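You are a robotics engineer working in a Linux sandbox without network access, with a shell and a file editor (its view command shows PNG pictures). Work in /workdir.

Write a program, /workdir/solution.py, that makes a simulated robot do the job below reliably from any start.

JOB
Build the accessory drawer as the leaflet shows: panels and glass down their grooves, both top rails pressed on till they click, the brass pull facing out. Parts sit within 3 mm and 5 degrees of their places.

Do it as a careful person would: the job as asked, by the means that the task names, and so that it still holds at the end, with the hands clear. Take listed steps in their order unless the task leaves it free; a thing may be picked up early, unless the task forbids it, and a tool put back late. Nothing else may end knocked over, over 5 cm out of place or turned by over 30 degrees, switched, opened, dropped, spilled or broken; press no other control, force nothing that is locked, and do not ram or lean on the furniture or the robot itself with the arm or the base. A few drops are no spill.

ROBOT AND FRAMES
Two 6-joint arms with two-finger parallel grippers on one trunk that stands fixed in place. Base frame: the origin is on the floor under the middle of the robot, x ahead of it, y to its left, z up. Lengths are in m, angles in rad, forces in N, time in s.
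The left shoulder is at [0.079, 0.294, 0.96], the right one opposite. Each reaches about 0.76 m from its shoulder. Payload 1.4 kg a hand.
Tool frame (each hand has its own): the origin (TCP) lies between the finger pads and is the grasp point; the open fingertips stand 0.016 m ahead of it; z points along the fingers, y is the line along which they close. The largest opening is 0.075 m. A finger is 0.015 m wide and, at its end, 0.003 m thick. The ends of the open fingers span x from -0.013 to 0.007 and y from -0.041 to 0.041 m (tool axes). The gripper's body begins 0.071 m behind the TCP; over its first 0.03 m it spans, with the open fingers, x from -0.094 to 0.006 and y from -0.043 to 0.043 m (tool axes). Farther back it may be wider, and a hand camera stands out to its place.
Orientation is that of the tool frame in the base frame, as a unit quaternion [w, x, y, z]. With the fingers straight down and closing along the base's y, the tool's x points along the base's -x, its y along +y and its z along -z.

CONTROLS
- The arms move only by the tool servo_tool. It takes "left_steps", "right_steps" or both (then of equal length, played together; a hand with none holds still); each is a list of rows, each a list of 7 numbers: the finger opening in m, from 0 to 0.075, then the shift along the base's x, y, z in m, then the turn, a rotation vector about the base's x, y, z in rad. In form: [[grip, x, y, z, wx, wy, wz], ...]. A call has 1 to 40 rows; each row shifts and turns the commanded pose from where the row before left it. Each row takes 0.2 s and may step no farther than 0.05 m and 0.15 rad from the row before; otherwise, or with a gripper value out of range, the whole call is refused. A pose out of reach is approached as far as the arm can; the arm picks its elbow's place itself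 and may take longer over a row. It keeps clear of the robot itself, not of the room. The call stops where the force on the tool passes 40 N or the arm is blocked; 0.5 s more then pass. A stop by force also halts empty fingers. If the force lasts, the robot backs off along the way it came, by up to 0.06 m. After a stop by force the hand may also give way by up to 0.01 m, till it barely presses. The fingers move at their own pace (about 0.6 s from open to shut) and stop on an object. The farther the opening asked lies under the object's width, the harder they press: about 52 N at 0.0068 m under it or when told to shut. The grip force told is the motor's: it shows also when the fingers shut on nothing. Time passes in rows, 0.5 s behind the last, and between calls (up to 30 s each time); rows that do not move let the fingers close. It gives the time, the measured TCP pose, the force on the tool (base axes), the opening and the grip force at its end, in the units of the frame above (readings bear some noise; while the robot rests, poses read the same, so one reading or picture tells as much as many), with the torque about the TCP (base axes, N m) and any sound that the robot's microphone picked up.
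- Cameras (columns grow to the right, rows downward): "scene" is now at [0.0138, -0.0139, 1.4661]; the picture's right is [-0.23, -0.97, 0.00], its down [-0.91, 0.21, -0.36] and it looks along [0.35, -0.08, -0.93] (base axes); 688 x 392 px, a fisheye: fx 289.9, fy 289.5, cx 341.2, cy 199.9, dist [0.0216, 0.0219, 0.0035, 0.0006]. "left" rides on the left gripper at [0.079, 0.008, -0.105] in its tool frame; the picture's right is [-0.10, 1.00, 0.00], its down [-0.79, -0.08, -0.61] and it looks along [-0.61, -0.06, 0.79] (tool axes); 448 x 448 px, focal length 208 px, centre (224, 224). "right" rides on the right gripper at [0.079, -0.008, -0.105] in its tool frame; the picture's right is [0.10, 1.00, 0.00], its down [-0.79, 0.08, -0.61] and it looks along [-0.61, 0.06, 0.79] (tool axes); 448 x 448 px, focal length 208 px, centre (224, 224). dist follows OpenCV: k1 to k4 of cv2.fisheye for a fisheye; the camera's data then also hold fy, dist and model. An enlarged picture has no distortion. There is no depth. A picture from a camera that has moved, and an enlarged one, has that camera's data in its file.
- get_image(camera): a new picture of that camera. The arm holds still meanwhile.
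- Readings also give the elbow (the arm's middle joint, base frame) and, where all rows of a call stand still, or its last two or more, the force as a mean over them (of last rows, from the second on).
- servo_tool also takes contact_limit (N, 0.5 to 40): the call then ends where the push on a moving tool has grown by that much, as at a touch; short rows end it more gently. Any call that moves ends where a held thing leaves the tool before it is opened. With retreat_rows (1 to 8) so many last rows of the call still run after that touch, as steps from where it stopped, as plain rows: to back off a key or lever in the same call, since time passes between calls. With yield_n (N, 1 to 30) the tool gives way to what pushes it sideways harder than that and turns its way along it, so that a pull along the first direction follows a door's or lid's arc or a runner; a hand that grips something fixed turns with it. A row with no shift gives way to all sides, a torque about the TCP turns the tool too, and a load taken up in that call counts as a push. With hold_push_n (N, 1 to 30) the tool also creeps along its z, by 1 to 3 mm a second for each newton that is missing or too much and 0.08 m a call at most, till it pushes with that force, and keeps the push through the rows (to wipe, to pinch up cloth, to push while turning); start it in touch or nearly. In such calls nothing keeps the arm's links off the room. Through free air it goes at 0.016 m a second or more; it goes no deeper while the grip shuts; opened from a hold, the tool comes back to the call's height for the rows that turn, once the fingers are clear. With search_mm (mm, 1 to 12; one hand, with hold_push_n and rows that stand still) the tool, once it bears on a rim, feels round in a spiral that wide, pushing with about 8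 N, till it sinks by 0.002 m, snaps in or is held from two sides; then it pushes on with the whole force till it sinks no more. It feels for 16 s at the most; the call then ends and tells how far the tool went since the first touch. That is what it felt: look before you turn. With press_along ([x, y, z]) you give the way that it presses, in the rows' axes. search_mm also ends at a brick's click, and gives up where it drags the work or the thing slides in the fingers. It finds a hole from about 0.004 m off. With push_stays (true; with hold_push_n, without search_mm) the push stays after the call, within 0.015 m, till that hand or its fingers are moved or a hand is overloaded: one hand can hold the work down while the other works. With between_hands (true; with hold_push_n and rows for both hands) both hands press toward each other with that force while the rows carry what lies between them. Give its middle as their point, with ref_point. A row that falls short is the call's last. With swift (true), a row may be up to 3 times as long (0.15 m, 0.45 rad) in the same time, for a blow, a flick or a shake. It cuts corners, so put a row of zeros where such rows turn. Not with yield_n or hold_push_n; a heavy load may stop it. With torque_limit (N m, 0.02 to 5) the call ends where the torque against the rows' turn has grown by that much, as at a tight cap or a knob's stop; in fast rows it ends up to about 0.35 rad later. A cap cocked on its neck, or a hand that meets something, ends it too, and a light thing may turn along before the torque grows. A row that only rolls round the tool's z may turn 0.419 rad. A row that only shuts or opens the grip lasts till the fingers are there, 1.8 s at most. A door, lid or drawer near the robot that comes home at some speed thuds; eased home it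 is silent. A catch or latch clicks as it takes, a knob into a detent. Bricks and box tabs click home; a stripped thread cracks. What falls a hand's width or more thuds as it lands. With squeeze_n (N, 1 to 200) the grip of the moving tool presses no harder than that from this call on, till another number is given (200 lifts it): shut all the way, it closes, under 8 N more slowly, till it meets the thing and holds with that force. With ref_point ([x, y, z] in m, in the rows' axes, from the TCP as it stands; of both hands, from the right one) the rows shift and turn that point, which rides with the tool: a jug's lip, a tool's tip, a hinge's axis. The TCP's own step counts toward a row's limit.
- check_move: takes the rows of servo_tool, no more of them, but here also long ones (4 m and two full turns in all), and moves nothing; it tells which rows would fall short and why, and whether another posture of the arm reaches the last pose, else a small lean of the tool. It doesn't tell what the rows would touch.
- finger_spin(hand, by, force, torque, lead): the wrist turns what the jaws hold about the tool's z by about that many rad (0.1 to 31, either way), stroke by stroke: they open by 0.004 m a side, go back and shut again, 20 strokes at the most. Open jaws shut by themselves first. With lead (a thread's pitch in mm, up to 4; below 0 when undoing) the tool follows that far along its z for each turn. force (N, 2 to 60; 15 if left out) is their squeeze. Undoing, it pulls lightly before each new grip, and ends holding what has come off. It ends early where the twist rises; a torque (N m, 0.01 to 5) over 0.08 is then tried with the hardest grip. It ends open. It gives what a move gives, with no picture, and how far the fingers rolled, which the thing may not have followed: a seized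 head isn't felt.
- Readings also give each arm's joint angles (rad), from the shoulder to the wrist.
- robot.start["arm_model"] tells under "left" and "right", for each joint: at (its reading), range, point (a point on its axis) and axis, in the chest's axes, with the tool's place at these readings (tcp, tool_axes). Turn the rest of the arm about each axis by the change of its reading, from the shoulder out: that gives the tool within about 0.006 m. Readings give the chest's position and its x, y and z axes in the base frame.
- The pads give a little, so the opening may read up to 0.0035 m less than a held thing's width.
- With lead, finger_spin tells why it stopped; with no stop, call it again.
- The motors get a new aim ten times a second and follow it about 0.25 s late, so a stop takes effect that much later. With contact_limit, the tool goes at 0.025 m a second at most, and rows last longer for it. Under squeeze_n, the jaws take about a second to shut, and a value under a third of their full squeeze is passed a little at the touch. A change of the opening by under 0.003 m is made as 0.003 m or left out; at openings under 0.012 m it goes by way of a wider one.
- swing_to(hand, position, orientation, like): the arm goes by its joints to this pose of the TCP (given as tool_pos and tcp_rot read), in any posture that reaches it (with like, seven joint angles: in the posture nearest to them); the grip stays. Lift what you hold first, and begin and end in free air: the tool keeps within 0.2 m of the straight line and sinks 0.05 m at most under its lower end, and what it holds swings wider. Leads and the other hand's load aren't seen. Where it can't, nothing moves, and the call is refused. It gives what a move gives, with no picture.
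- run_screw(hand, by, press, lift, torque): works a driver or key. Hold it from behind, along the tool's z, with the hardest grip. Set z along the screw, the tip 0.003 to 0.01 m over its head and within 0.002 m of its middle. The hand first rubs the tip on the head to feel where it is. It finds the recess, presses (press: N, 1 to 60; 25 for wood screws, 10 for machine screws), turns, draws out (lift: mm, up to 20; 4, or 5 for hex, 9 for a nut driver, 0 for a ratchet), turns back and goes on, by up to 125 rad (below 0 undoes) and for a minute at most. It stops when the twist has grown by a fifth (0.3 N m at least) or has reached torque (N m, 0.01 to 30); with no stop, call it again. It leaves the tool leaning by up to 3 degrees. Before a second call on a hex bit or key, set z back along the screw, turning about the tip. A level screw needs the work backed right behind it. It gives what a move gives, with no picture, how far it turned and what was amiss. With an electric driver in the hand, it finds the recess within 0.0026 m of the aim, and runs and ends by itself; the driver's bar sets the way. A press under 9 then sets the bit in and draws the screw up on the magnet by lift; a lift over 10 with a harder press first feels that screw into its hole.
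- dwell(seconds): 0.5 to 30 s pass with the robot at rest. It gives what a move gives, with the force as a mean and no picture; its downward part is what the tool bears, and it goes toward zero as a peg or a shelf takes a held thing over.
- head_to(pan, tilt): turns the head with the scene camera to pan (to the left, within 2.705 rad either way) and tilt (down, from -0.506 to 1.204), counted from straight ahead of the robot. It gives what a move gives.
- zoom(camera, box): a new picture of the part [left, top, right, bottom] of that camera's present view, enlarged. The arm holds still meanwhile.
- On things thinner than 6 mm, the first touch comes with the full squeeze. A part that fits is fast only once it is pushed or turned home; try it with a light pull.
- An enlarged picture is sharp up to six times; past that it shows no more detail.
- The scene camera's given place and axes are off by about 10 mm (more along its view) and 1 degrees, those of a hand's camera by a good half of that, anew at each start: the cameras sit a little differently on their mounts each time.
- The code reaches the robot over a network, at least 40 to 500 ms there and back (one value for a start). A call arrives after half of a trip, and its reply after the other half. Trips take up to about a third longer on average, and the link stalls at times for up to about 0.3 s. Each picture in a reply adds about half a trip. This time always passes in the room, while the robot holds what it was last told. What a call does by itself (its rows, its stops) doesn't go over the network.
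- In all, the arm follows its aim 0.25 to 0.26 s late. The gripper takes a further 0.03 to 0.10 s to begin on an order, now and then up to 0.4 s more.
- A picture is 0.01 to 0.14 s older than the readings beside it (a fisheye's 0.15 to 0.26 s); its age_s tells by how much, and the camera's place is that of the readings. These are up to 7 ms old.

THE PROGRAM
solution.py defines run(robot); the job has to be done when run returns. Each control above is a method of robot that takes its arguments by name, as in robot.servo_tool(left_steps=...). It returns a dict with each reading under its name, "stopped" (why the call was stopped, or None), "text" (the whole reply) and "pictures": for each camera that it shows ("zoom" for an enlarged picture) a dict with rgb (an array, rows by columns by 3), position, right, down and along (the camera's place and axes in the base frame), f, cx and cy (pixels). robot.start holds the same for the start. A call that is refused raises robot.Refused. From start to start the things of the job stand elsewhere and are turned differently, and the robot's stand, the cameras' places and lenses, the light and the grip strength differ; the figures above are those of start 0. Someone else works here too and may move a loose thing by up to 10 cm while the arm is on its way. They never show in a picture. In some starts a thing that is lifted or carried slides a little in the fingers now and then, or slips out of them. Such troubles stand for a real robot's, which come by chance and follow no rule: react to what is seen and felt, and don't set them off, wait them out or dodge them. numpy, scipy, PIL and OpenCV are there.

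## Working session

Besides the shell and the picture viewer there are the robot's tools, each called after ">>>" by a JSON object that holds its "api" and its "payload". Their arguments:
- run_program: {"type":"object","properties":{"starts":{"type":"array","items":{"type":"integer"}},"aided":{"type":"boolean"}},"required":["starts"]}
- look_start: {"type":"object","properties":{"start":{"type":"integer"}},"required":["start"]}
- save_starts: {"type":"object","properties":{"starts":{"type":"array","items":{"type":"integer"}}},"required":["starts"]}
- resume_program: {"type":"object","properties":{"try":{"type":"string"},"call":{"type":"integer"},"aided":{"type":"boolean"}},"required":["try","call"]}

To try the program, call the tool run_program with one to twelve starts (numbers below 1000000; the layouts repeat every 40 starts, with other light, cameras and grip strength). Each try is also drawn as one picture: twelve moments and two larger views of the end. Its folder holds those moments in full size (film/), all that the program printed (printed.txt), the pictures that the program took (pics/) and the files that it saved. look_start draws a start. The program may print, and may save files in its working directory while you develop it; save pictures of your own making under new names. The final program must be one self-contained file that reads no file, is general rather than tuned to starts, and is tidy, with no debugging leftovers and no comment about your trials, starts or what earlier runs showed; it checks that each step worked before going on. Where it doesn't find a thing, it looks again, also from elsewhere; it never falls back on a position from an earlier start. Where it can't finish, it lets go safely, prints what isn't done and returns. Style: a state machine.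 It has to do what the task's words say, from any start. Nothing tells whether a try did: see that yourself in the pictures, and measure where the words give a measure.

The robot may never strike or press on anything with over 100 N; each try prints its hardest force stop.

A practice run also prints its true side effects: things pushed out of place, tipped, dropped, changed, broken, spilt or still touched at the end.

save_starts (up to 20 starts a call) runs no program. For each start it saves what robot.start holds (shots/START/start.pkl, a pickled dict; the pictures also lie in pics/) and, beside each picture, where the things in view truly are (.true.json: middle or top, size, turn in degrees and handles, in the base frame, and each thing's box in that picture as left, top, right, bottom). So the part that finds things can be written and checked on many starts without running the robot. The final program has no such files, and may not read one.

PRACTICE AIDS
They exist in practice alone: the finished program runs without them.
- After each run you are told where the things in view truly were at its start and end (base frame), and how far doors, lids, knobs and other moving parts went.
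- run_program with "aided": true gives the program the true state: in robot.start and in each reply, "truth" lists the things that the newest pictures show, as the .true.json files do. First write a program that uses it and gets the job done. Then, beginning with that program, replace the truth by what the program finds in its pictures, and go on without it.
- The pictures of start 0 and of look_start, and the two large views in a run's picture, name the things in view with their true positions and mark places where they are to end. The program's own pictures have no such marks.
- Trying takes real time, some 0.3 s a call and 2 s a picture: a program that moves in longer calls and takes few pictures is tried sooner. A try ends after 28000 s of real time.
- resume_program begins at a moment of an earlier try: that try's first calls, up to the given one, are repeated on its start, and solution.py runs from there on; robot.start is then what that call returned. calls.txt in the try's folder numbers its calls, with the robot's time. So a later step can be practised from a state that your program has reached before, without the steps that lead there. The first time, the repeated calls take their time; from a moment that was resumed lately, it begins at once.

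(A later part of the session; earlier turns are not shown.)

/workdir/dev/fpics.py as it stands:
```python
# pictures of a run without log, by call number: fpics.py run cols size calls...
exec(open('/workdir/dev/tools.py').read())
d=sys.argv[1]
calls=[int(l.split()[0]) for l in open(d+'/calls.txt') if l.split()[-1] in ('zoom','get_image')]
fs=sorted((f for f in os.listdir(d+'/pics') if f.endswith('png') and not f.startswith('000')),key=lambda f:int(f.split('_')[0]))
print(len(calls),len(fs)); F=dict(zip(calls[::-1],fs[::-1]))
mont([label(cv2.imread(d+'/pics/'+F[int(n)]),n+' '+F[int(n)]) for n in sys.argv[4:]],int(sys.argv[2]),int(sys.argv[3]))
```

View /workdir/runs/052_start409/film.png

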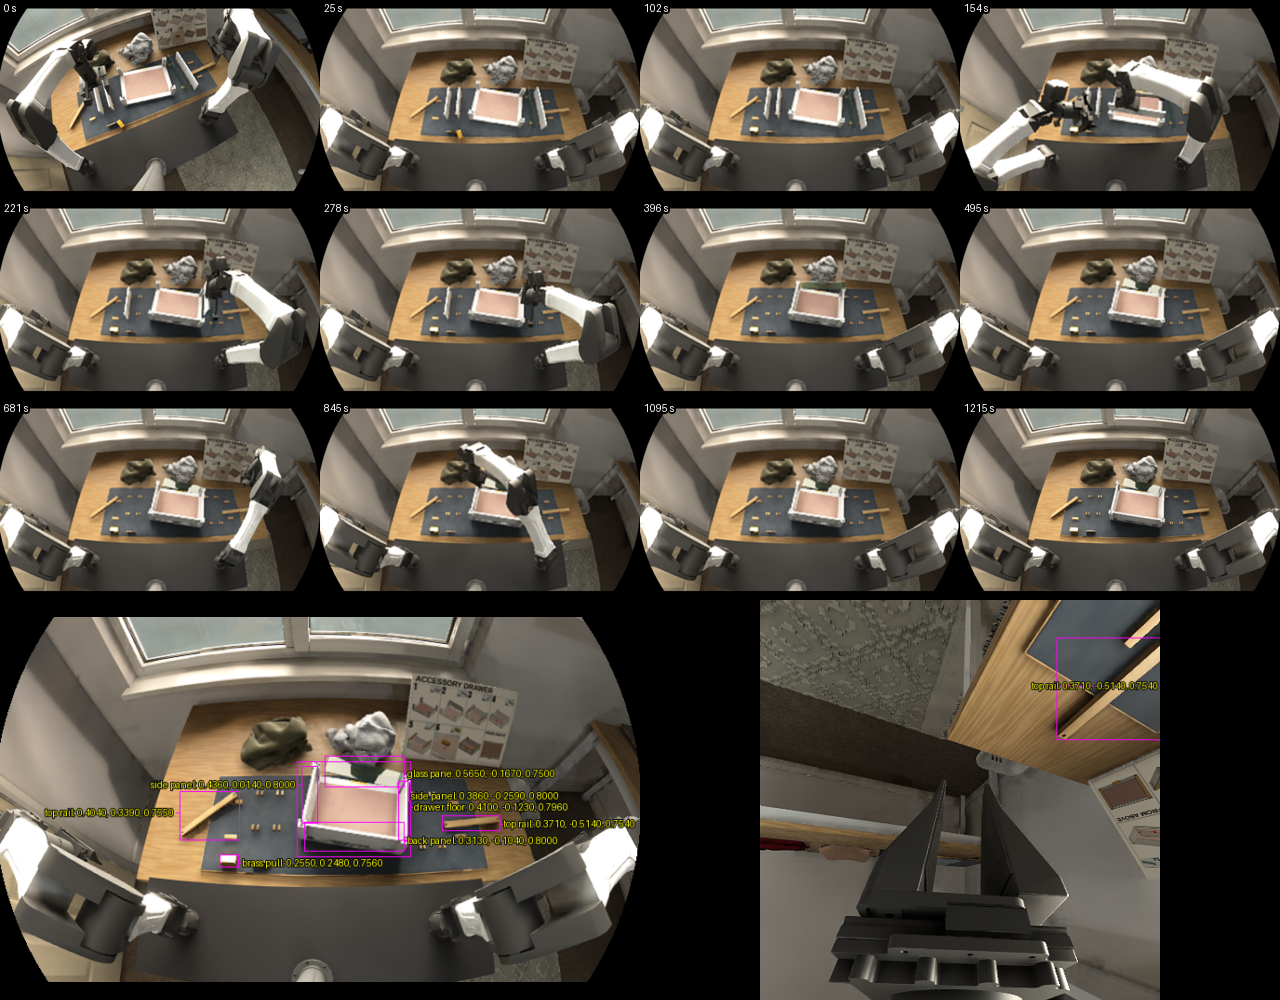

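```bash
cd /workdir && cat src/f_plan.py
```

```text
# ---------------------------------------------------------------- planning

def pinches():
    """Tool poses with the fingertips at the origin, and a cost for how they lean."""
    return [(spot(0, 0, 6 * abs(np.sin(lean * DEG)), flip) @ pose(tool_turn(0, lean * DEG)) @ spot(0, 0, -16),
             (lean / 25) ** 2) for lean, flip in product(range(-28, 50, 7), (0, 180))]


class Grasps:
    """Tool poses in a thing's frame: as the fingers come to it, and once they have shut on it."""
    SPAN = {Panel: 60, Rail: 90, Pull: 15}
    STYLES = {  # height of the fingertips in mm, roll and skew against the part in degrees, cost
        Panel: [(6, 0, 0, 0)],
        Rail: [(-4.2, 0, 0, 0), (-1, 0, 0, 3), (2.3, 0, 0, 10), (-4.2, 0, 25, 6), (-4.2, 0, -25, 6)],
        Pull: [(-2.5, 0, 0, 0), (-1, 0, 0, 0.5), (-1, -5, 0, 2), (1, -5, 0, 5)]}

    def __init__(self, *rows):
        self.take, self.hold, self.width, gape, self.cost = map(np.array, zip(*rows))
        self.opening = self.width + gape

    def like(self, frame, task):
        """Which grasps, on a thing in this pose, turn the hand much as in that transfer."""
        return ((frame @ self.take) * (task.origin @ task.take))[:, :3, :3].sum((1, 2)) > 1 + 2 * np.cos(18 * DEG)

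    @classmethod
    def from_above(cls, part):
        span, (length, width, height) = cls.SPAN[type(part)], 2 * part.shape.half
        gape = 0.024 if isinstance(part, Panel) else 0.015
        for tool, cost in pinches():
            for along, (tips, roll, skew, extra) in product(range(-span, span + 1, 15), cls.STYLES[type(part)]):
                yield (spot(along, 0, tips, skew) @ pose(rot_x(roll * DEG)) @ tool, spot(along, 0, tips) @ tool,
                       width, gape, cost + extra + (along / min(35, 0.7 * span)) ** 2)
            for along in (0, 30, -30) * isinstance(part, Rail):
                on_its_side = pose(rot_x(-90 * DEG)) @ spot(along, 0, 0) @ tool
                yield on_its_side, on_its_side, height, gape, cost + 8 + abs(along) / 30
        for roll, heading in product(range(0, 360, 6), (90, -90) * isinstance(part, Pull)):
            endwise = pose(rot_x(roll * DEG) @ tool_turn(heading * DEG, 0)) @ spot(0, 0, -12)
            yield endwise, endwise, length, gape, 8

    @staticmethod
    def across(panel):
        """From a face, with the fingers on the two long edges, or one of them in the glass's notch."""
        length, thickness, height = panel.shape.half / MM
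        alongs = [0] + [way * along for along in np.arange(35, length - 9, 12) for way in (1, -1)]
        depths = [(6, 0), (2.5, 1), (-0.3, 3), (-1.6, 5)]
        for (tool, cost), face, along, (under, extra) in product(pinches(), (90, -90), alongs, depths):
            cut = NOTCH * (panel.shape.clear and not along)
            hold = spot(0, 0, -cut / 2) @ pose(rot_x(face * DEG)) @ spot(along, 0, -thickness - under) @ tool
            yield hold @ spot(0, 0, -1.5), hold, (2 * height - cut) * MM, 0.012, cost + extra + (along / 60) ** 2

    @staticmethod
    def behind(panel, way):
        """With the fingers at one end, to push the panel along its length."""
        length, thickness, _ = panel.shape.half / MM
        for (tool, cost), face, tips in product(pinches(), (90, -90), (-4, 0.5)):
            take, hold = (pose(rot_x(face * DEG)) @ spot(-way * (length + gap), 0, tips - thickness) @ tool for gap in (24, 8))
            yield take, hold, 0.03, 0, cost

    @staticmethod
    def at_rim(part, sides, alongs=(0,)):
        """By the faces, from the edges that lie so many degrees round from the top one."""
        for (tool, cost), side, along in product(pinches(), sides, alongs):
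            hold = pose(rot_y(side * DEG)) @ shift(along, 0, part.shape.half[0 if side % 180 else 2] - part.DEPTH) @ tool
            yield hold, hold, 2 * part.shape.half[1], 0.028, cost + (along / 0.06) ** 2

    @staticmethod
    def on_drawer(with_back):
        places = [(spot(x, y, 60, yaw), 0.022) for x in (-139, 139) for y in (-99, 99) for yaw in (0, 90)]
        places += [(spot(x, 99, 60), 0.008) for x in (-70, 0, 70)] * with_back
        for (place, width), (tool, cost) in product(places, pinches()):
            yield place @ tool, place @ tool, width, 0.02, cost


class Transfer:
    """One hand takes a thing with one grasp to a goal on the drawer or on the board, or else to the other hand."""

    def __init__(self, thing, arm, grasps, index, base=None, goal=None, entry=0.0):
        self.thing, self.arm, self.index, self.base, self.goal, self.entry = thing, arm, index, base, goal, entry
        self.origin = thing.world
        self.along_fingers = thing.fallen or thing.parent is not None
        self.setbacks, self.lookouts, self.giver = 0, [], None
        self.take, self.hold = grasps.take[index], grasps.hold[index]
        self.width, self.opening = grasps.width[index], min(grasps.opening[index], WIDEST)
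        self.resumed = entry > 0 and self.entered

    def over_thing(self, height):
        return drawn_back(self.thing.world @ self.take, height, self.along_fingers)

    def over_goal(self, height):
        return raised(self.base.world @ self.goal, height)

    @property
    def can_turn_back(self):
        return self.base is not None and (self.giver is None or self.thing.rack is not None)

    def turn_back(self, board):
        """Make the part's rack, or the place that it came from, the goal."""
        self.base, self.goal, self.entry = board, self.thing.rack, RACK_TOP * MM
        if self.goal is None:
            self.goal, self.entry = inv(board.world) @ self.origin, 0.0

    @property
    def entered(self):
        return self.base is not None and self.thing.in_guides(self.over_goal(0), self.entry)

    @property
    def gripped(self):
        return max(self.width - 3.5 * MM, self.width / 4) < self.arm.opening < self.width + 1.5 * MM


class Push(Transfer):
    """The fingers shove the thing to its goal without shutting on it."""


class Planner:
    """Chooses hands, grasps and places from what the arms can reach."""
    EXTRA_MOVE, HOPELESS = 5.0, 60.0
    WALLS = Shape([block(-150, 150, -110, 110, 0, POST_TOP + 12)])

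    def __init__(self, world):
        self.world = world
        self.grasps = {part: Grasps(*Grasps.from_above(part)) for part in world.parts}
        self.picks = {}
        self.drags = 0

    def crowding(self, arm, tools, openings, obstacles):
        """A cost that grows as the gripper nears the obstacles."""
        cost = np.zeros(len(tools))
        for opening in np.unique(openings):
            hull, same = arm.hull(opening), openings == opening
            free = clearance(apply(tools[same], hull), obstacles, 0.08 * np.maximum(-hull[:, 2] - 0.01, 0), 0.02)
            tips = np.vstack([hull[hull[:, 2] > 0] + np.array([x, y, 0]) * MM for x in (-5, 5) for y in (-3, 3)])
            tight = clearance(apply(tools[same], tips), obstacles, 0, 0.01) < -2 * MM
            cramped = (0.03 - clearance(apply(tools[same], hull), [self.world.trunk], 0, 0.03)) / 0.005
            cost[same] = np.where(free > -0.5 * MM, 2.0 * tight + cramped ** 2 + np.maximum(1.5 - free / MM, 0), np.inf)
        return cost

    def access_costs(self, part, arm, frame, holds, *apart, grasps=None):
        """Cost of having the hand at each of these grasps while the part rests in this pose."""
        grasps, tools = grasps or self.grasps[part], frame @ holds
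        cost = arm.strain(tools) + np.minimum(arm.strain(drawn_back(tools, 0.04, part.fallen)), 30) / 2
        usable = np.isfinite(cost)
        others = self.world.obstacles(part, *apart)
        cost[usable] += self.crowding(arm, tools[usable], grasps.opening[usable], others + [Body(part.shape, None, frame)])
        cost[usable] += self.crowding(arm, tools[usable], grasps.width[usable], others)
        return cost

    @staticmethod
    def discouragement(part, arm, grasps):
        """What grasps cost more because such ones failed where the part now lies."""
        return 3 * sum(grasps.like(part.world, task) for task in part.failures_here() if task.arm is arm) ** 2

    def pick_costs(self, part, arm, *apart):
        """Cost of taking the part where it lies, with each grasp."""
        if (part, arm, apart) not in self.picks:
            grasps = self.grasps[part]
            access = self.access_costs(part, arm, part.world, grasps.take, *apart) if part.found else 0
            self.picks[part, arm, apart] = grasps.cost + access + self.discouragement(part, arm, grasps)
        return self.picks[part, arm, apart]

    def least_pick(self, part, *apart):
        return min(self.pick_costs(part, arm, *apart).min(initial=self.HOPELESS) for arm in self.world.arms)

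    def hindered(self, part, drawers):
        """For each pose of the drawer, whether its walls would be in the way of all good grasps on the part."""
        grasps, drawer = self.grasps[part], self.world.drawer
        limit = self.least_pick(part, drawer) + self.EXTRA_MOVE
        hands = np.array([apply(part.world @ grasps.take[k], arm.hull(grasps.opening[k])[::5]) for arm in self.world.arms
                          for k in np.flatnonzero(self.pick_costs(part, arm, drawer) < limit)] or [part.hull])
        walls = [[Body(self.WALLS, None, frame)] for frame in drawers]
        return np.array([clearance(part.hull, wall, 0, 0.1) < 0.09 and clearance(hands, wall).max() < 0.008 for wall in walls])

    def teeters(self, part):
        """Whether the part hangs over the board's edge, from where it may topple."""
        board = self.world.board
        return isinstance(part, Pull) and (abs(inv(board.world) @ part.world)[:2, 3] > board.shape.half[:2]).any()

    def seat_costs(self, part, arm, seat, drawers):
        """Cost of each grasp for setting the part into this seat, for each pose of the drawer."""
        world, grasps = self.world, self.grasps[part]
        around = [Body(world.drawer.shape), Body(part.shape, None, seat)]
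        around += [Body(other.shape, None, place) for other in world.parts[:world.parts.index(part)] for place in other.seats]
        usable = np.isfinite(self.crowding(arm, seat @ grasps.hold, grasps.opening, around))
        tools = drawers[:, None] @ (seat @ grasps.hold[usable])
        cost = np.full((len(drawers), len(usable)), np.inf)
        cost[:, usable] = arm.strain(tools) + arm.strain(raised(tools, part.ENTRY + 0.016))
        return cost + 2 * np.maximum(grasps.cost - 3, 0)

    def effort(self, part, seat, drawers):
        """Least cost of seating the part, at once or after a change of grasp, for each pose of the drawer."""
        best = np.full(len(drawers), self.HOPELESS)
        for arm, turn in product(self.world.arms, part.TURNS):
            picks = self.grasps[part].cost if part.fallen else self.pick_costs(part, arm, self.world.drawer)
            if np.isfinite(picks).any():
                seats = self.seat_costs(part, arm, seat @ turn, drawers)
                best = np.minimum(best, (picks + seats).min(1))
                if not isinstance(part, Panel):
                    best = np.minimum(best, picks.min() + self.EXTRA_MOVE + (self.grasps[part].cost + seats).min(1))
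        return best

    def shared_efforts(self, part, drawers):
        """For each free seat that the part may take, the effort for it and for its twin."""
        seats = self.world.free_seats(part)
        twins = [other for other in self.world.to_do if other.seats is part.seats and other is not part]
        return np.array([self.effort(part, seat, drawers) + sum(self.effort(twin, rest, drawers) for twin in twins)
                         for seat, rest in zip(seats, seats[::-1])])

    def to_seat(self, part, seats):
        """The cheapest transfer of the part to one of these seats, after its cost."""
        drawer, best = self.world.drawer, (np.inf, None)
        for arm, seat in product(self.world.arms, seats):
            cost = self.pick_costs(part, arm) + self.seat_costs(part, arm, seat, drawer.world[None])[0]
            if cost.min() < best[0]:
                best = cost.min(), Transfer(part, arm, self.grasps[part], cost.argmin(), drawer, seat, part.ENTRY)
        return best

    def free_places(self, part):
        """Level poses on the board at which the part would lie clear of everything."""
        world, half = self.world, part.shape.half
        places = np.array([spot(side * x, y, 0, yaw) for side in (-1, 1) for x in range(230, 420, 30)
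                           for y in range(-135, 136, 30) for yaw in range(0, 360, 30)])
        length, width = half[:2] / MM + [12, 22]
        outline = points_along([((-length, y, 4), (length, y, 4)) for y in np.linspace(-width, width, 13)], 5)[0]
        spots = abs(apply(places, outline))
        places = places[(spots[..., 0].min(1) > 0.195) & (spots.max(1) < [0.45, 0.18, 1]).all(1)]
        return places[clearance(apply(world.board.world @ places, outline), world.obstacles(part)) > 0]

    def to_board(self, part, seats, drawer):
        """The best transfer to a free place from which the part is easy to seat, after its cost."""
        world, grasps, best = self.world, self.grasps[part], (np.inf, None)
        places = self.free_places(part)
        frames = world.board.world @ places
        uprights = frames @ part.resting(part.RESTS[0][0])
        for arm in world.arms:
            later = grasps.cost + np.min([self.seat_costs(part, arm, seat @ turn, drawer[None])[0]
                                          for seat, turn in product(seats, part.TURNS)], 0).clip(0, 20)
            onward = (later + arm.strain(uprights[:, None] @ grasps.hold)).min(1) + norm((uprights - part.world)[:, :3, 3])
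            for roll, extra, *righting in part.RESTS + (part.SIDE_RESTS if part.world[2, 2] < 0.5 else []):
                picks, goals = self.pick_costs(part, arm) + extra + self.EXTRA_MOVE, places @ part.resting(roll)
                turning = [frames @ part.resting(stage) for stage in righting]
                rough = onward + (picks + arm.strain((world.board.world @ goals)[:, None] @ grasps.hold)).min(1)
                rough += sum((arm.strain(stage[:, None] @ grasps.hold) for stage in turning), np.zeros(1)).min(-1)
                for k in np.argsort(rough)[:min(8, np.isfinite(rough).sum())]:
                    now = picks + self.access_costs(part, arm, world.board.world @ goals[k], grasps.hold)
                    cost = now.min() + (later + self.access_costs(part, arm, uprights[k], grasps.hold)).min()
                    cost += np.min(sum(self.access_costs(part, arm, stage[k], grasps.hold) for stage in turning))
                    if cost < best[0]:
                        best = cost, Transfer(part, arm, grasps, now.argmin(), world.board, goals[k])
        return best

    def cheapest(self, kind, part, grasps, costs_for, *goal):
        """The cheapest transfer of this kind for either hand, after its cost; grasps that failed here cost more."""
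        options = []
        for arm in self.world.arms:
            cost = grasps.cost + costs_for(arm) + self.discouragement(part, arm, grasps)
            options.append((cost.min(), kind(part, arm, grasps, cost.argmin(), *goal)))
        return min(options, key=lambda option: option[0])

    def pick_up(self, panel):
        """Ways to take up a lying panel, or to push it out to where the fingers have room, each after its cost."""
        world, alongs = self.world, np.linspace(-1, 1, 7) * (panel.shape.half[0] - 0.015)
        anyhow = Grasps(*Grasps.across(panel), *Grasps.at_rim(panel, (90, -90)), *Grasps.at_rim(panel, (0, 180), alongs))

        def access(grasps, frame):
            return lambda arm: self.access_costs(panel, arm, frame, grasps.take, grasps=grasps)

        yield self.cheapest(Transfer, panel, anyhow, access(anyhow, panel.world))
        for way in (1, -1):
            behind = Grasps(*Grasps.behind(panel, way))
            for distance in np.arange(0.02, 0.11, 0.015):
                frame = panel.world @ shift(way * distance)
                goal = inv(world.board.world) @ frame
                gaps = clearance(apply(np.array([frame, panel.world]), panel.shape.hull), world.obstacles(panel))
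                if gaps[0] < min(gaps[1], 0) - 3 * MM or not -0.08 < goal[1, 3] < 0.11:
                    break
                later = min((anyhow.cost + access(anyhow, frame)(arm)).min() for arm in world.arms)
                cost, push = self.cheapest(Push, panel, behind, lambda arm: sum(access(behind, at)(arm) for at in (panel.world, frame)) / 2,
                                           world.board, goal)
                yield cost + later + self.EXTRA_MOVE + 20 * distance, push

    def turn_over(self, rail):
        """The transfer that takes a rail near one end, for the other hand to take it from the other face."""
        world, grasps = self.world, Grasps(*Grasps.at_rim(rail, (0,), (0.06, -0.06)))

        def costs_for(arm):
            onward = min(self.seat_costs(rail, world.other(arm), seat @ turn, world.drawer.world[None]).min()
                         for seat, turn in product(world.free_seats(rail), rail.TURNS))
            return self.access_costs(rail, arm, rail.world, grasps.take, grasps=grasps) + min(onward, 2 * self.EXTRA_MOVE)

        cost, transfer = self.cheapest(Transfer, rail, grasps, costs_for)
        return transfer if np.isfinite(cost) else None

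    def next_holds(self, held):
        """Transfers with which the free hand could go on with a held part, each after its cost."""
        world, part, arm = self.world, held.thing, self.world.other(held.arm)
        grasps, options = self.grasps[part], []
        for seat, turn in product(world.free_seats(part), part.TURNS):
            cost = grasps.cost + self.seat_costs(part, arm, seat @ turn, world.drawer.world[None])[0]
            options += [(cost[k], Transfer(part, arm, grasps, k, world.drawer, seat @ turn, part.ENTRY)) for k in np.argsort(cost)[:25]]
        if not held.giver:
            ends = Grasps(*Grasps.at_rim(part, (90, -90)))
            options += [(cost + 2 * self.EXTRA_MOVE, Transfer(part, arm, ends, k)) for k, cost in enumerate(ends.cost)]
        return [(cost, task) for cost, task in options if cost < self.HOPELESS
                and clearance(apply(task.over_thing(0), arm.hull(task.opening)), held.arm.bodies[:4]) > 0.015]

    def handovers(self, held):
        """Poses in which to hold the part out, each with the other hand's transfer, the best first."""
        world, part, giver, taker = self.world, held.thing, held.arm, self.world.other(held.arm)
        angles = list(product(range(0, 360, 20), range(-60, 61, 20), range(0, 360, 20)))
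        turns = np.array([pose(turn) for turn in Rotation.from_euler('ZYX', angles, degrees=True).as_matrix()])
        frames = np.concatenate([shift(*place) @ turns for place in product((0.36, 0.44, 0.52), (-0.08, 0, 0.08), (0.94, 1.01))])
        frames = frames[giver.strain(frames @ inv(part.local)) < 4]
        gives, options = frames @ inv(part.local), self.next_holds(held)
        effort = giver.strain(gives) + 10 * norm((frames - world.board.world)[:, :3, 3])
        costs = np.array([cost + effort + taker.strain(frames @ task.take) + taker.strain(frames @ task.take @ shift(z=-0.07))
                          for cost, task in options]).ravel()
        for index in np.argsort(costs)[:min(400, np.isfinite(costs).sum())]:
            task, k = options[index // len(frames)][1], index % len(frames)
            tools = {giver: gives[k], taker: frames[k] @ task.take @ shift(z=-0.035)}
            giving, taking = (arm.posed(arm.solve(tool)) for arm, tool in tools.items())
            points = np.vstack([body.hull for body in giving[:4] + giving[5:] + taking[:4] + taking[5:]] + [apply(frames[k], part.shape.hull)])
            if (all(arm.elbow_is_out(tool) for arm, tool in tools.items()) and clearance(points, world.obstacles(part)) > 0.04
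                    and clearance(np.vstack([body.hull for body in taking]), giving) > 0.025):
                task.giver = held
                yield gives[k], task

    def drawer_paths(self):
        """Ways to slide the drawer between the racks and to turn it there, in the board's frame."""
        start = inv(self.world.board.world) @ self.world.drawer.world
        for y, way in product((25, 0, -25, -50), (1, -1)):
            middle = spot(0, y, 0, yaw_of(start) / DEG)
            shares = np.linspace(0, 1, int(norm((middle - start)[:3, 3]) / 0.015) + 2)
            yield np.array([between(start, middle, share) for share in shares]
                           + [middle @ spot(0, 0, 0, way * turn) for turn in range(6, 181, 6)])

    def best_drawer_path(self, loose, hemmed_in):
        """The path after which the rest of the job is easiest, and the loose parts in its way."""
        world, best = self.world, (np.inf, None, [])
        paths = list(self.drawer_paths())
        firsts = {id(part.seats): part for part in world.to_do[::-1]}.values()
        efforts = sum(self.shared_efforts(part, world.board.world @ np.concatenate(paths)).min(0) for part in firsts)
        outline = Shape([block(-158, 158, -118, 118, 4, 5)]).hull
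        for path, effort in zip(paths, np.split(efforts, np.cumsum([len(path) for path in paths]))):
            spots, steps = apply(world.board.world @ path, outline), np.arange(len(path))
            free = clearance(spots, world.obstacles(world.drawer, *loose))
            blocked = np.cumsum(free < min(free[0], 0)) > 0
            met = [(np.cumsum(clearance(spots, [part]) < 0.005) * steps > 0)
                   | self.hindered(part, world.board.world @ path) | self.teeters(part) for part in loose]
            clearing = sum(hit * (self.EXTRA_MOVE + self.least_pick(part) - self.least_pick(part, world.drawer))
                           for part, hit in zip(loose, met))
            clearing += 600 * (0.1 - clearance(spots, hemmed_in, 0, 0.1)) + 100 * (0.04 - clearance(spots, [world.trunk], 0, 0.04))
            slight = np.array([near(path[0], frame, 5, 10) for frame in path])
            moving = (steps > 0) * (self.EXTRA_MOVE * 2 ** max(self.drags - 3, 0) + self.HOPELESS * slight) + 0.15 * steps
            cost = np.where(blocked, np.inf, effort + clearing + moving)
            end = cost.argmin()
            if cost[end] < best[0]:
                best = cost[end], path[:end + 1], [part for part, hit in zip(loose, met) if hit[end]]
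        return best[1:]

    def drag_along(self, path):
        """The transfer that takes the drawer farthest along the path."""
        world, options = self.world, []
        grasps = Grasps(*Grasps.on_drawer(world.parts[0].done))
        for arm in world.arms:
            tools = (world.board.world @ path)[:, None] @ grasps.hold
            strain = np.maximum.accumulate(arm.strain(tools) + arm.strain(raised(tools, 0.05)) / 2)
            usable = np.flatnonzero(strain[1] < 6)
            usable = usable[np.isfinite(self.crowding(arm, tools[0, usable], grasps.opening[usable], world.obstacles()))]
            failed = sum((grasps.like(world.drawer.world, task) for task in world.drawer.failures), 0 * grasps.cost)
            for k in usable:
                free = clearance(apply(tools[:, k], arm.hull(grasps.opening[k])), world.obstacles(world.drawer))
                count = np.cumprod((strain[:, k] < 6) & (free > min(0.012, free[0] - MM))).sum()
                if count > 1:
                    cost = grasps.cost[k] + 3 * failed[k] ** 2 + strain[count - 1, k] - count + self.EXTRA_MOVE * (count < len(path))
                    options.append((cost, Transfer(world.drawer, arm, grasps, k, world.board, path[:count])))
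        return min(options, key=lambda option: option[0])[1] if options else None

    def make_room(self, *hemmed_in):
        """A transfer after which the drawer stands better or can be moved, or None."""
        loose = [part for part in self.world.to_do if part.found and not isinstance(part, Panel) and len(part.failures) < 3]
        path, in_the_way = self.best_drawer_path(loose, hemmed_in)
        while in_the_way:
            part = in_the_way[0]
            transfer = self.to_board(part, part.seats, self.world.board.world @ path[-1])[1]
            if transfer:
                return transfer
            loose.remove(part)
            path, in_the_way = self.best_drawer_path(loose, hemmed_in)
        self.drags += len(path) > 1
        return self.drag_along(path) if len(path) > 1 else None

    def next_transfer(self):
        """What to move next, or None if there is no way."""
        world, self.picks = self.world, {}
        part, drawer = world.to_do[0], world.drawer.world
        if part.overturned:
            return self.turn_over(part)
        for seat, turn in product(world.free_seats(part), part.TURNS):
            if part.in_guides(drawer @ seat @ turn, part.ENTRY):
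                return self.to_seat(part, [seat @ turn])[1]
        efforts = self.shared_efforts(part, drawer[None])[:, 0]
        if part is world.parts[0] or max(efforts.min(), self.least_pick(part) * (not part.fallen)) > 2 * self.EXTRA_MOVE:
            transfer = self.make_room()
            if transfer:
                return transfer
        seat = world.free_seats(part)[efforts.argmin()]
        options = [self.to_seat(part, seat @ part.TURNS)]
        if options[0][0] > self.EXTRA_MOVE and not isinstance(part, Panel):
            options.append(self.to_board(part, [seat], drawer))
        if options[0][0] > (4 * self.EXTRA_MOVE if part.fallen else self.HOPELESS) and isinstance(part, Panel):
            options += self.pick_up(part)
        return min(options, key=lambda option: option[0])[1] or self.make_room(part)

    def lookouts(self, transfer):
        """Poses from which the free hand sees the part's ends meet their guides, the best first."""
        world, worker, part = self.world, transfer.arm, transfer.thing
        arm, head = world.other(worker), world.head.world[:3, 3]
        frames = [transfer.over_goal(height) for height in (transfer.entry, 0, transfer.entry + 0.05)]
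        busy = [worker.posed(worker.within_reach(frame @ transfer.hold)) for frame in frames]
        ends = apply(frames[0], part.ends)
        around = np.vstack([block(-15, 15, -15, 15, -35, 25) * MM + end for end in ends])

        def sight(eye, bodies):
            rays = (ends - eye) / norm(ends - eye)[:, None]
            seen = ~ray_hits(eye, ends, np.concatenate([body.planes for body in bodies]), 1.0, -0.008)
            return seen[:, None, None] * (np.eye(3) - rays[:, :, None] * rays[:, None])

        options = []
        for heading, dip, distance, aside, roll in product(range(0, 360, 15), (12, 22, 32, 42, 52),
                                                           (0.25, 0.3, 0.37, 0.45, 0.55), (0, 20, -20), (0, 60, -60)):
            way = tool_turn(heading * DEG, (90 - dip) * DEG)[:, 2]
            turn = rot(roll * DEG * way) @ tool_turn((heading + aside) * DEG, (75 - dip) * DEG)
            eye = ends.mean(0) - distance * way
            tool = pose(turn, eye - turn @ arm.camera.local[:3, 3])
            strain, seen = arm.strain(tool), apply(inv(tool @ arm.camera.local), ends)
            if strain < 3 and (abs(seen[:, :2]) < 0.9 * seen[:, 2:]).all() and arm.elbow_is_out(tool):
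                bodies = arm.posed(arm.solve(tool))
                sights = sight(head, busy[0] + bodies) + sight(eye, busy[0] + bodies[2:4]) * 0.5 / distance + 0.05 * np.eye(3)
                broadside = abs(frames[0][:2, 1] @ rot_z(heading * DEG)[:2, 0])
                blur = np.sqrt(np.trace(inv(sights), axis1=1, axis2=2)).sum()
                awkward = 0.1 * strain + (distance < 0.3) + 0.5 * bool(aside) + bool(roll)
                behind_arm = ray_hits(eye, around, np.concatenate([link.planes for link in bodies[4:6]])).mean()
                used = sum(near(tool, other, 30, 90) for other in transfer.lookouts)
                end_on = np.interp(broadside, (0, 0.4, 0.8, 1), (4, 0.6, 0, 0.3))
                options.append((blur + end_on + awkward + 15 * behind_arm + 3 * used, tool, bodies))
        others = sum(busy, worker.bodies) + [Body(part.shape, None, frame) for frame in frames] + world.obstacles()
        cramped = []
        for _, tool, bodies in sorted(options, key=lambda option: option[0]):
            free = clearance(np.vstack([body.hull for body in bodies[:4] + bodies[5:]]), others)
            if free > 0.045:
                yield tool
            elif free > 0.03:
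                cramped.append(tool)
        yield from cramped
```

```bash
cd /workdir && grep -n "" runs/052_start409/calls.txt | awk 'NR>=185 && NR<=420' | cut -d: -f2- | awk '{printf "%s:%s:%s ", $1,$2,$NF}' | fold -w 200; echo; head -3 runs/052_start409/calls.txt; cat dev/snap.py; cat dev/fallen2.py; cat dev/tools.py
```

```text
185:251.6:zoom 186:251.7:zoom 187:253.7:servo_tool 188:253.8:zoom 189:253.9:zoom 190:254.0:zoom 191:257.2:servo_tool 192:257.2:zoom 193:257.4:zoom 194:257.4:zoom 195:262.5:servo_tool 196:262.6:zoom 19
7:262.7:zoom 198:262.7:zoom 199:266.4:servo_tool 200:267.6:servo_tool 201:269.7:servo_tool 202:269.8:zoom 203:269.9:zoom 204:270.0:zoom 205:278.2:servo_tool 206:281.7:servo_tool 207:281.8:zoom 208:281
.9:zoom 209:282.0:zoom 210:283.1:zoom 211:283.4:zoom 212:283.9:zoom 213:284.5:zoom 214:285.0:zoom 215:291.0:servo_tool 216:291.0:get_image 217:293.5:servo_tool 218:295.3:servo_tool 219:295.3:get_image
 220:299.5:servo_tool 221:299.6:get_image 222:301.6:servo_tool 223:303.3:servo_tool 224:303.4:get_image 225:303.4:zoom 226:308.7:servo_tool 227:308.8:get_image 228:308.8:zoom 229:314.0:check_move 230:
318.8:servo_tool 231:318.9:get_image 232:320.0:zoom 233:320.1:zoom 234:320.2:zoom 235:322.2:servo_tool 236:322.4:zoom 237:322.5:zoom 238:322.6:zoom 239:324.2:servo_tool 240:324.2:zoom 241:324.3:zoom 2
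42:324.4:zoom 243:326.1:servo_tool 244:326.2:zoom 245:326.3:zoom 246:326.4:zoom 247:328.4:servo_tool 248:328.4:zoom 249:328.5:zoom 250:328.6:zoom 251:331.9:servo_tool 252:332.0:zoom 253:332.1:zoom 254
:332.1:zoom 255:333.8:servo_tool 256:333.9:zoom 257:334.0:zoom 258:334.1:zoom 259:335.7:servo_tool 260:335.7:zoom 261:335.9:zoom 262:336.0:zoom 263:337.9:servo_tool 264:339.0:servo_tool 265:341.2:serv
o_tool 266:341.2:zoom 267:341.3:zoom 268:341.4:zoom 269:346.6:servo_tool 270:351.6:servo_tool 271:351.6:zoom 272:351.7:zoom 273:351.8:zoom 274:355.0:zoom 275:355.4:zoom 276:356.1:zoom 277:356.7:zoom 2
78:362.2:servo_tool 279:362.3:get_image 280:364.8:servo_tool 281:366.5:servo_tool 282:366.6:get_image 283:369.7:servo_tool 284:369.8:get_image 285:372.3:servo_tool 286:374.0:servo_tool 287:374.1:get_i
mage 288:374.2:zoom 289:386.2:servo_tool 290:387.1:servo_tool 291:388.3:servo_tool 292:390.5:servo_tool 293:396.1:servo_tool 294:396.2:zoom 295:396.3:zoom 296:396.4:zoom 297:399.7:zoom 298:400.9:zoom 
299:401.9:zoom 300:403.0:zoom 301:404.1:zoom 302:406.9:zoom 303:408.6:zoom 304:409.3:zoom 305:411.1:zoom 306:413.8:zoom 307:415.6:zoom 308:416.2:zoom 309:418.1:zoom 310:420.1:zoom 311:422.1:zoom 312:4
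24.1:zoom 313:426.0:zoom 314:428.1:zoom 315:428.9:zoom 316:429.4:zoom 317:437.6:servo_tool 318:437.6:get_image 319:437.7:zoom 320:442.5:servo_tool 321:444.3:servo_tool 322:444.3:get_image 323:451.2:se
rvo_tool 324:451.2:get_image 325:457.8:servo_tool 326:457.9:get_image 327:464.1:servo_tool 328:464.1:get_image 329:469.9:servo_tool 330:470.9:servo_tool 331:472.5:servo_tool 332:474.6:servo_tool 333:4
81.0:servo_tool 334:481.1:zoom 335:481.2:zoom 336:481.3:zoom 337:484.6:zoom 338:485.8:zoom 339:486.9:zoom 340:490.0:zoom 341:490.6:zoom 342:492.7:zoom 343:494.7:zoom 344:498.6:zoom 345:500.5:zoom 346:
502.6:zoom 347:503.2:zoom 348:505.1:zoom 349:506.8:zoom 350:508.8:zoom 351:510.5:zoom 352:512.6:zoom 353:513.2:zoom 354:513.8:zoom 355:518.5:servo_tool 356:518.5:get_image 357:518.7:zoom 358:518.9:zoo
m 359:521.0:zoom 360:522.8:zoom 361:524.1:zoom 362:525.4:zoom 363:528.9:servo_tool 364:528.9:get_image 365:530.8:zoom 366:531.1:zoom 367:533.2:zoom 368:534.7:zoom 369:536.2:zoom 370:537.8:zoom 371:539
.4:zoom 372:544.2:servo_tool 373:544.3:get_image 374:547.0:zoom 375:547.6:zoom 376:550.2:zoom 377:550.5:zoom 378:550.8:zoom 379:551.0:zoom 380:556.7:servo_tool 381:560.1:servo_tool 382:560.1:get_image
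 383:561.0:zoom 384:561.5:zoom 385:563.8:zoom 386:564.1:zoom 387:564.3:zoom 388:564.5:zoom 389:568.5:servo_tool 390:568.6:get_image 391:569.5:zoom 392:570.4:zoom 393:573.3:zoom 394:574.8:zoom 395:576.
5:zoom 396:578.4:zoom 397:580.2:zoom 398:581.8:zoom 399:583.5:zoom 400:585.1:zoom 401:589.0:servo_tool 402:589.1:get_image 403:590.1:zoom 404:590.3:zoom 405:592.3:zoom 406:592.7:zoom 407:593.0:zoom 40
8:593.4:zoom 409:598.7:servo_tool 410:598.7:zoom 411:598.8:zoom 412:598.9:zoom 413:602.2:zoom 414:603.3:zoom 415:606.3:zoom 416:607.2:zoom 417:609.0:zoom 418:610.8:zoom 419:614.2:zoom 420:615.0:zoom 
1 0.3 s zoom
2 4.8 s servo_tool
3 4.9 s zoom
# usage: snap.py rundir call -> dev/snaps/NAME_call.pkl : the world as it stood when refresh began after this call
exec(open('/workdir/dev/tools.py').read())
d=sys.argv[1]; N=int(sys.argv[2])
exec(compile(open(d+'/solution.py').read(),'solution.py','exec'))
R=Replay(d); Recorder=lambda r:r; log=lambda *a:None
def snap(w):
    if R.n>=N:
        B=[w.head,w.board,w.drawer]+w.parts+[b for a in w.arms for b in a.bodies]
        os.makedirs('/workdir/dev/snaps',exist_ok=True)
        pickle.dump(dict(d=d,n=R.n,local=[b.local for b in B],parent=[None if b.parent is None else B.index(b.parent) for b in B],found=[p.found for p in w.parts],done=[p.done for p in w.parts],
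          tool=[a.tool for a in w.arms],load=[None,None],ns=[],cams=[],error=[(a.error,a.error_cov) for a in w.arms]),open('/workdir/dev/snaps/%s_%d.pkl'%(os.path.basename(d),N),'wb')); raise EndOfLog()
_wrap(World,'refresh',None,snap)
try: run(R)
except EndOfLog as e: _bi.print(d,'end',e,R.n)
# finds the dropped part in snapshots, with the earlier overview
exec(open('/workdir/dev/tools.py').read())
ims=[]
for f in sorted(glob.glob('/workdir/dev/snaps/*.pkl')):
    if not any(a in f for a in sys.argv[1:] if a!='v'): continue
    w=load_snap(f); views=w.overview(); w.follow_drawer(views); p=w.to_do[0]
    c=pickle.load(open(f,'rb')); R=_RP[c['d']]
    ns=[e[0] for e in R.log[1:] if e[1]=='zoom' and e[2]['box']==[130,100,305,275] and e[0]<c['n']]
    p.earlier_pictures=[R.get(ns[-1]+k)['pictures']['zoom'] for k in range(3)]
    class T: origin=shift(9)
    p.failures=[T]
    rp=w.resting_pose; out=[]
    def g(*a):
        r=rp(*a); out.append('%.2f'%r+(show(p.world)+'\n' if 'v' in sys.argv else '')); return r
    w.resting_pose=g; t=time.time(); w.find_part(p,views); print(os.path.basename(f),p.name,p.found,show(p.world),' '.join(out),'%.0fs'%(time.time()-t))
    tr=[t for e in R.log[c['n']:c['n']+4] for t in e[3].get('truth',[]) or [] if t['name'] in p.name]
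    print('    true',{(tuple(t['centre']),t.get('yaw'),t.get('tilt'),tuple(t.get('foot_top_z',()))) for t in tr})
    v=w.close_view(p.box); ims.append(label(overlay(v,[p],w.things,step=12),os.path.basename(f)))
mont(ims,min(len(ims),4),600 if len(ims)<3 else 320)
import glob,pickle,json,time,sys,os
import numpy as np,cv2
os.system("rm -f /tmp/a.png")
np.set_printoptions(precision=3,suppress=True,linewidth=170)
for f in sorted(glob.glob('/workdir/src/*.py')): exec(compile(open(f).read(),f,'exec'))
def overlay(view,bodies,scenery=None,k=1,step=5):
    im=np.asarray(view.lens['rgb'])[...,::-1].copy()
    if k!=1: im=cv2.resize(im,None,fx=k,fy=k,interpolation=cv2.INTER_CUBIC)
    cols=[(0,0,255),(0,200,0),(255,0,255),(255,100,0),(0,140,255),(200,200,0)]
    for i,b in enumerate(bodies):
        if not len(b.shape.points): continue
        p,px,n=view.edge_points(b,scenery or bodies,step/k,5000)
        for u,v in (px+.5)*k-.5: cv2.circle(im,(int(round(u*4)),int(round(v*4))),3,cols[i%6],-1,cv2.LINE_AA,2)
    return im
def mont(ims,cols,size=None,out='/tmp/a.png'):
    size=size or ims[0].shape[1]
    ims=[cv2.resize(i,(size,int(i.shape[0]*size/i.shape[1])),interpolation=cv2.INTER_AREA if i.shape[1]>size else cv2.INTER_CUBIC) for i in ims]
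    h=max(i.shape[0] for i in ims); rows=(len(ims)+cols-1)//cols
    W=np.zeros((rows*h,cols*size,3),np.uint8)
    for k,i in enumerate(ims): W[k//cols*h:k//cols*h+i.shape[0],k%cols*size:(k%cols+1)*size]=i
    cv2.imwrite(out,W)
def label(im,t):
    cv2.putText(im,str(t),(4,16),cv2.FONT_HERSHEY_SIMPLEX,0.55,(0,0,0),3); cv2.putText(im,str(t),(4,16),cv2.FONT_HERSHEY_SIMPLEX,0.55,(0,255,255),1); return im
def show(T):
    e=Rotation.from_matrix(T[:3,:3]).as_euler('ZYX',degrees=True)
    return '(%.1f %.1f %.1f | y%.1f p%.1f r%.1f)'%(*T[:3,3]*1000,*e)
def tw(T):
    t=to_twist(T); return '[%.2f %.2f %.2f deg %.1f %.1f %.1f mm]'%(*t[:3]/DEG,*t[3:]/MM)
def sd(c):
    t=np.sqrt(np.diag(c)); return '<%.2f %.2f %.2f deg %.2f %.2f %.2f mm>'%(*t[:3]/DEG,*t[3:]/MM)
def load_log(d):
    out=[]; f=open(d+'/log.pkl','rb')
    while True:
        try: out.append(pickle.load(f))
        except EOFError: return out
class EndOfLog(BaseException): pass
class Replay:
    class Refused(Exception): pass
    def __init__(s,d):
        s.d=d; s.log=load_log(d); s.n=0; s.t=0
        fs=sorted((f for f in os.listdir(d+'/pics') if f.endswith('png') and not f.startswith('000')),key=lambda f:int(f.split('_')[0]))
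        s.files=dict(zip([e[0] for e in s.log[1:] if e[3].get('pictures')],fs)); s.start=s.get(0)
    def get(s,n):
        r=dict(s.log[n][3]); s.t=r.get('time_s',s.t)
        if 'refused' in r: raise s.Refused(r['refused'])
        r['pictures']={c:dict(p,rgb=cv2.imread(s.d+'/pics/'+(s.files[n] if n else '000_%s.png'%c))[...,::-1]) for c,p in r['pictures'].items()}
        return r
    def __getattr__(s,name):
        def call(**a):
            s.n+=1
            if s.n>=len(s.log) or s.log[s.n][1]!=name: raise EndOfLog((s.n,name))
            return s.get(s.n)
        return call
def true_things(s):
    T={}
    for c in ('scene','left','right'):
        for t in json.load(open(f'/workdir/shots/{s%40}/pics/000_{c}.true.json'))['things']:
            if 'size' in t: T[(t['name'],tuple(t['centre']))]=t
    return list(T.values())
log=print
def det_sets():
    class O: start=pickle.load(open('/workdir/shots/0/start.pkl','rb'))
    for s,head,L,pics,T in pickle.load(open('/workdir/dev/det.pkl','rb')):
        w=World(O); w.arms=[]; w.head.local=head
        for p in w.parts[:4]: p.found=True
        for b,l in zip(w.things,L): b.local=l
        yield s,w,[View(p,w.head) for p in pics],[(t,View(p,w.head),f) for t,p,f in T]
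def crop(im,view,body,m=15):
    px=view.project(body.box)[0]; c=(px.min(0)+px.max(0))/2; h=(px.max(0)-px.min(0)).max()/2+m
    k=im.shape[0]/view.size[1]
    return cv2.getRectSubPix(im,(int(2*h*k),)*2,tuple(map(float,c*k)))
def true_world(s):
    class O: start=pickle.load(open('/workdir/shots/%d/start.pkl'%s,'rb'))
    w=World(O); P={}
    for t in true_things(s):
        n=t['name'][:2]; T=flat_pose(*t['centre'][:2],(t['yaw']+(90 if n in('si','to') else 0))*DEG,t['centre'][2])
        if n=='br': T=shift(z=.001)@T@pose(rot_x(t['tilt']*DEG))
        if n=='to': T=shift(z=.001)@T
        P.setdefault(n,[]).append(T)
    w.board.local=P['ba'][0]@inv(w.parts[0].rack); w.board.local[2,3]=BOARD_TOP
    w.drawer.local=P['dr'][0]; w.drawer.local[2,3]=BOARD_TOP
    for p,T in zip(w.parts,P['ba']+P['si']+P['gl']+(P['to']*2)[:2]+P['br']): p.local=T; p.found=True
    if len(P['to'])==1: w.parts[5].found=False
    return w
_RP={}
def load_case(c):
    R=_RP.setdefault(c['d'],None) or Replay(c['d']); _RP[c['d']]=R
    if not hasattr(R,'w') or not isinstance(R.__dict__.get('w'),World): R.w=World(R)
    w=R.w; B=[w.head,w.board,w.drawer]+w.parts+[b for a in w.arms for b in a.bodies]
    for b,l,p in zip(B,c['local'],c['parent']): b.expect(l,spread(0,0)); b.parent=None if p is None else B[p]
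    for p,f,dn in zip(w.parts,c['found'],c['done']): p.found=f; p.done=dn
    for a,t,l in zip(w.arms,c['tool'],c['load']): a.tool=t; a.load=B[l] if l else None
    views=[View(list(R.get(n)['pictures'].values())[0],B[k]) for n,k in zip(c['ns'],c['cams'])]
    return w,B,views
def load_snap(f):
    _RP.clear(); __import__('gc').collect()
    c=pickle.load(open(f,'rb')); w,B,_=load_case(c); R=_RP[c['d']]; pics=[]
    for a,(e,ec),t in zip(w.arms,c['error'],c['tool']): a.error,a.error_cov=e,ec; a.angles=a.solve(t); a.predict()
    for n in range(c['n']+1,len(R.log)):
        if R.log[n][1]!='zoom': break
        pics.append(R.get(n)['pictures']['zoom'])
    views=[View(p,w.head) for p in pics[:20]]
    def cv(points,arm=None):
        def sc(v):
            px,dp=v.project(points); return v.frames(px,dp).mean()*3+np.ptp(px,axis=0).max()/v.size[0]-norm(px.mean(0)/v.size-0.5)
        return max(views,key=sc)
    w.close_view=cv; w.overview=lambda: views[:3]
    return w
```

```bash
cd /workdir && export OMP_NUM_THREADS=1 && python dev/fpics.py runs/052_start409 4 320 287 288 295 297 318 322 324 326 328 335 337 338 340 341 364 373 390 402 374 375
```

```text
646 646
```

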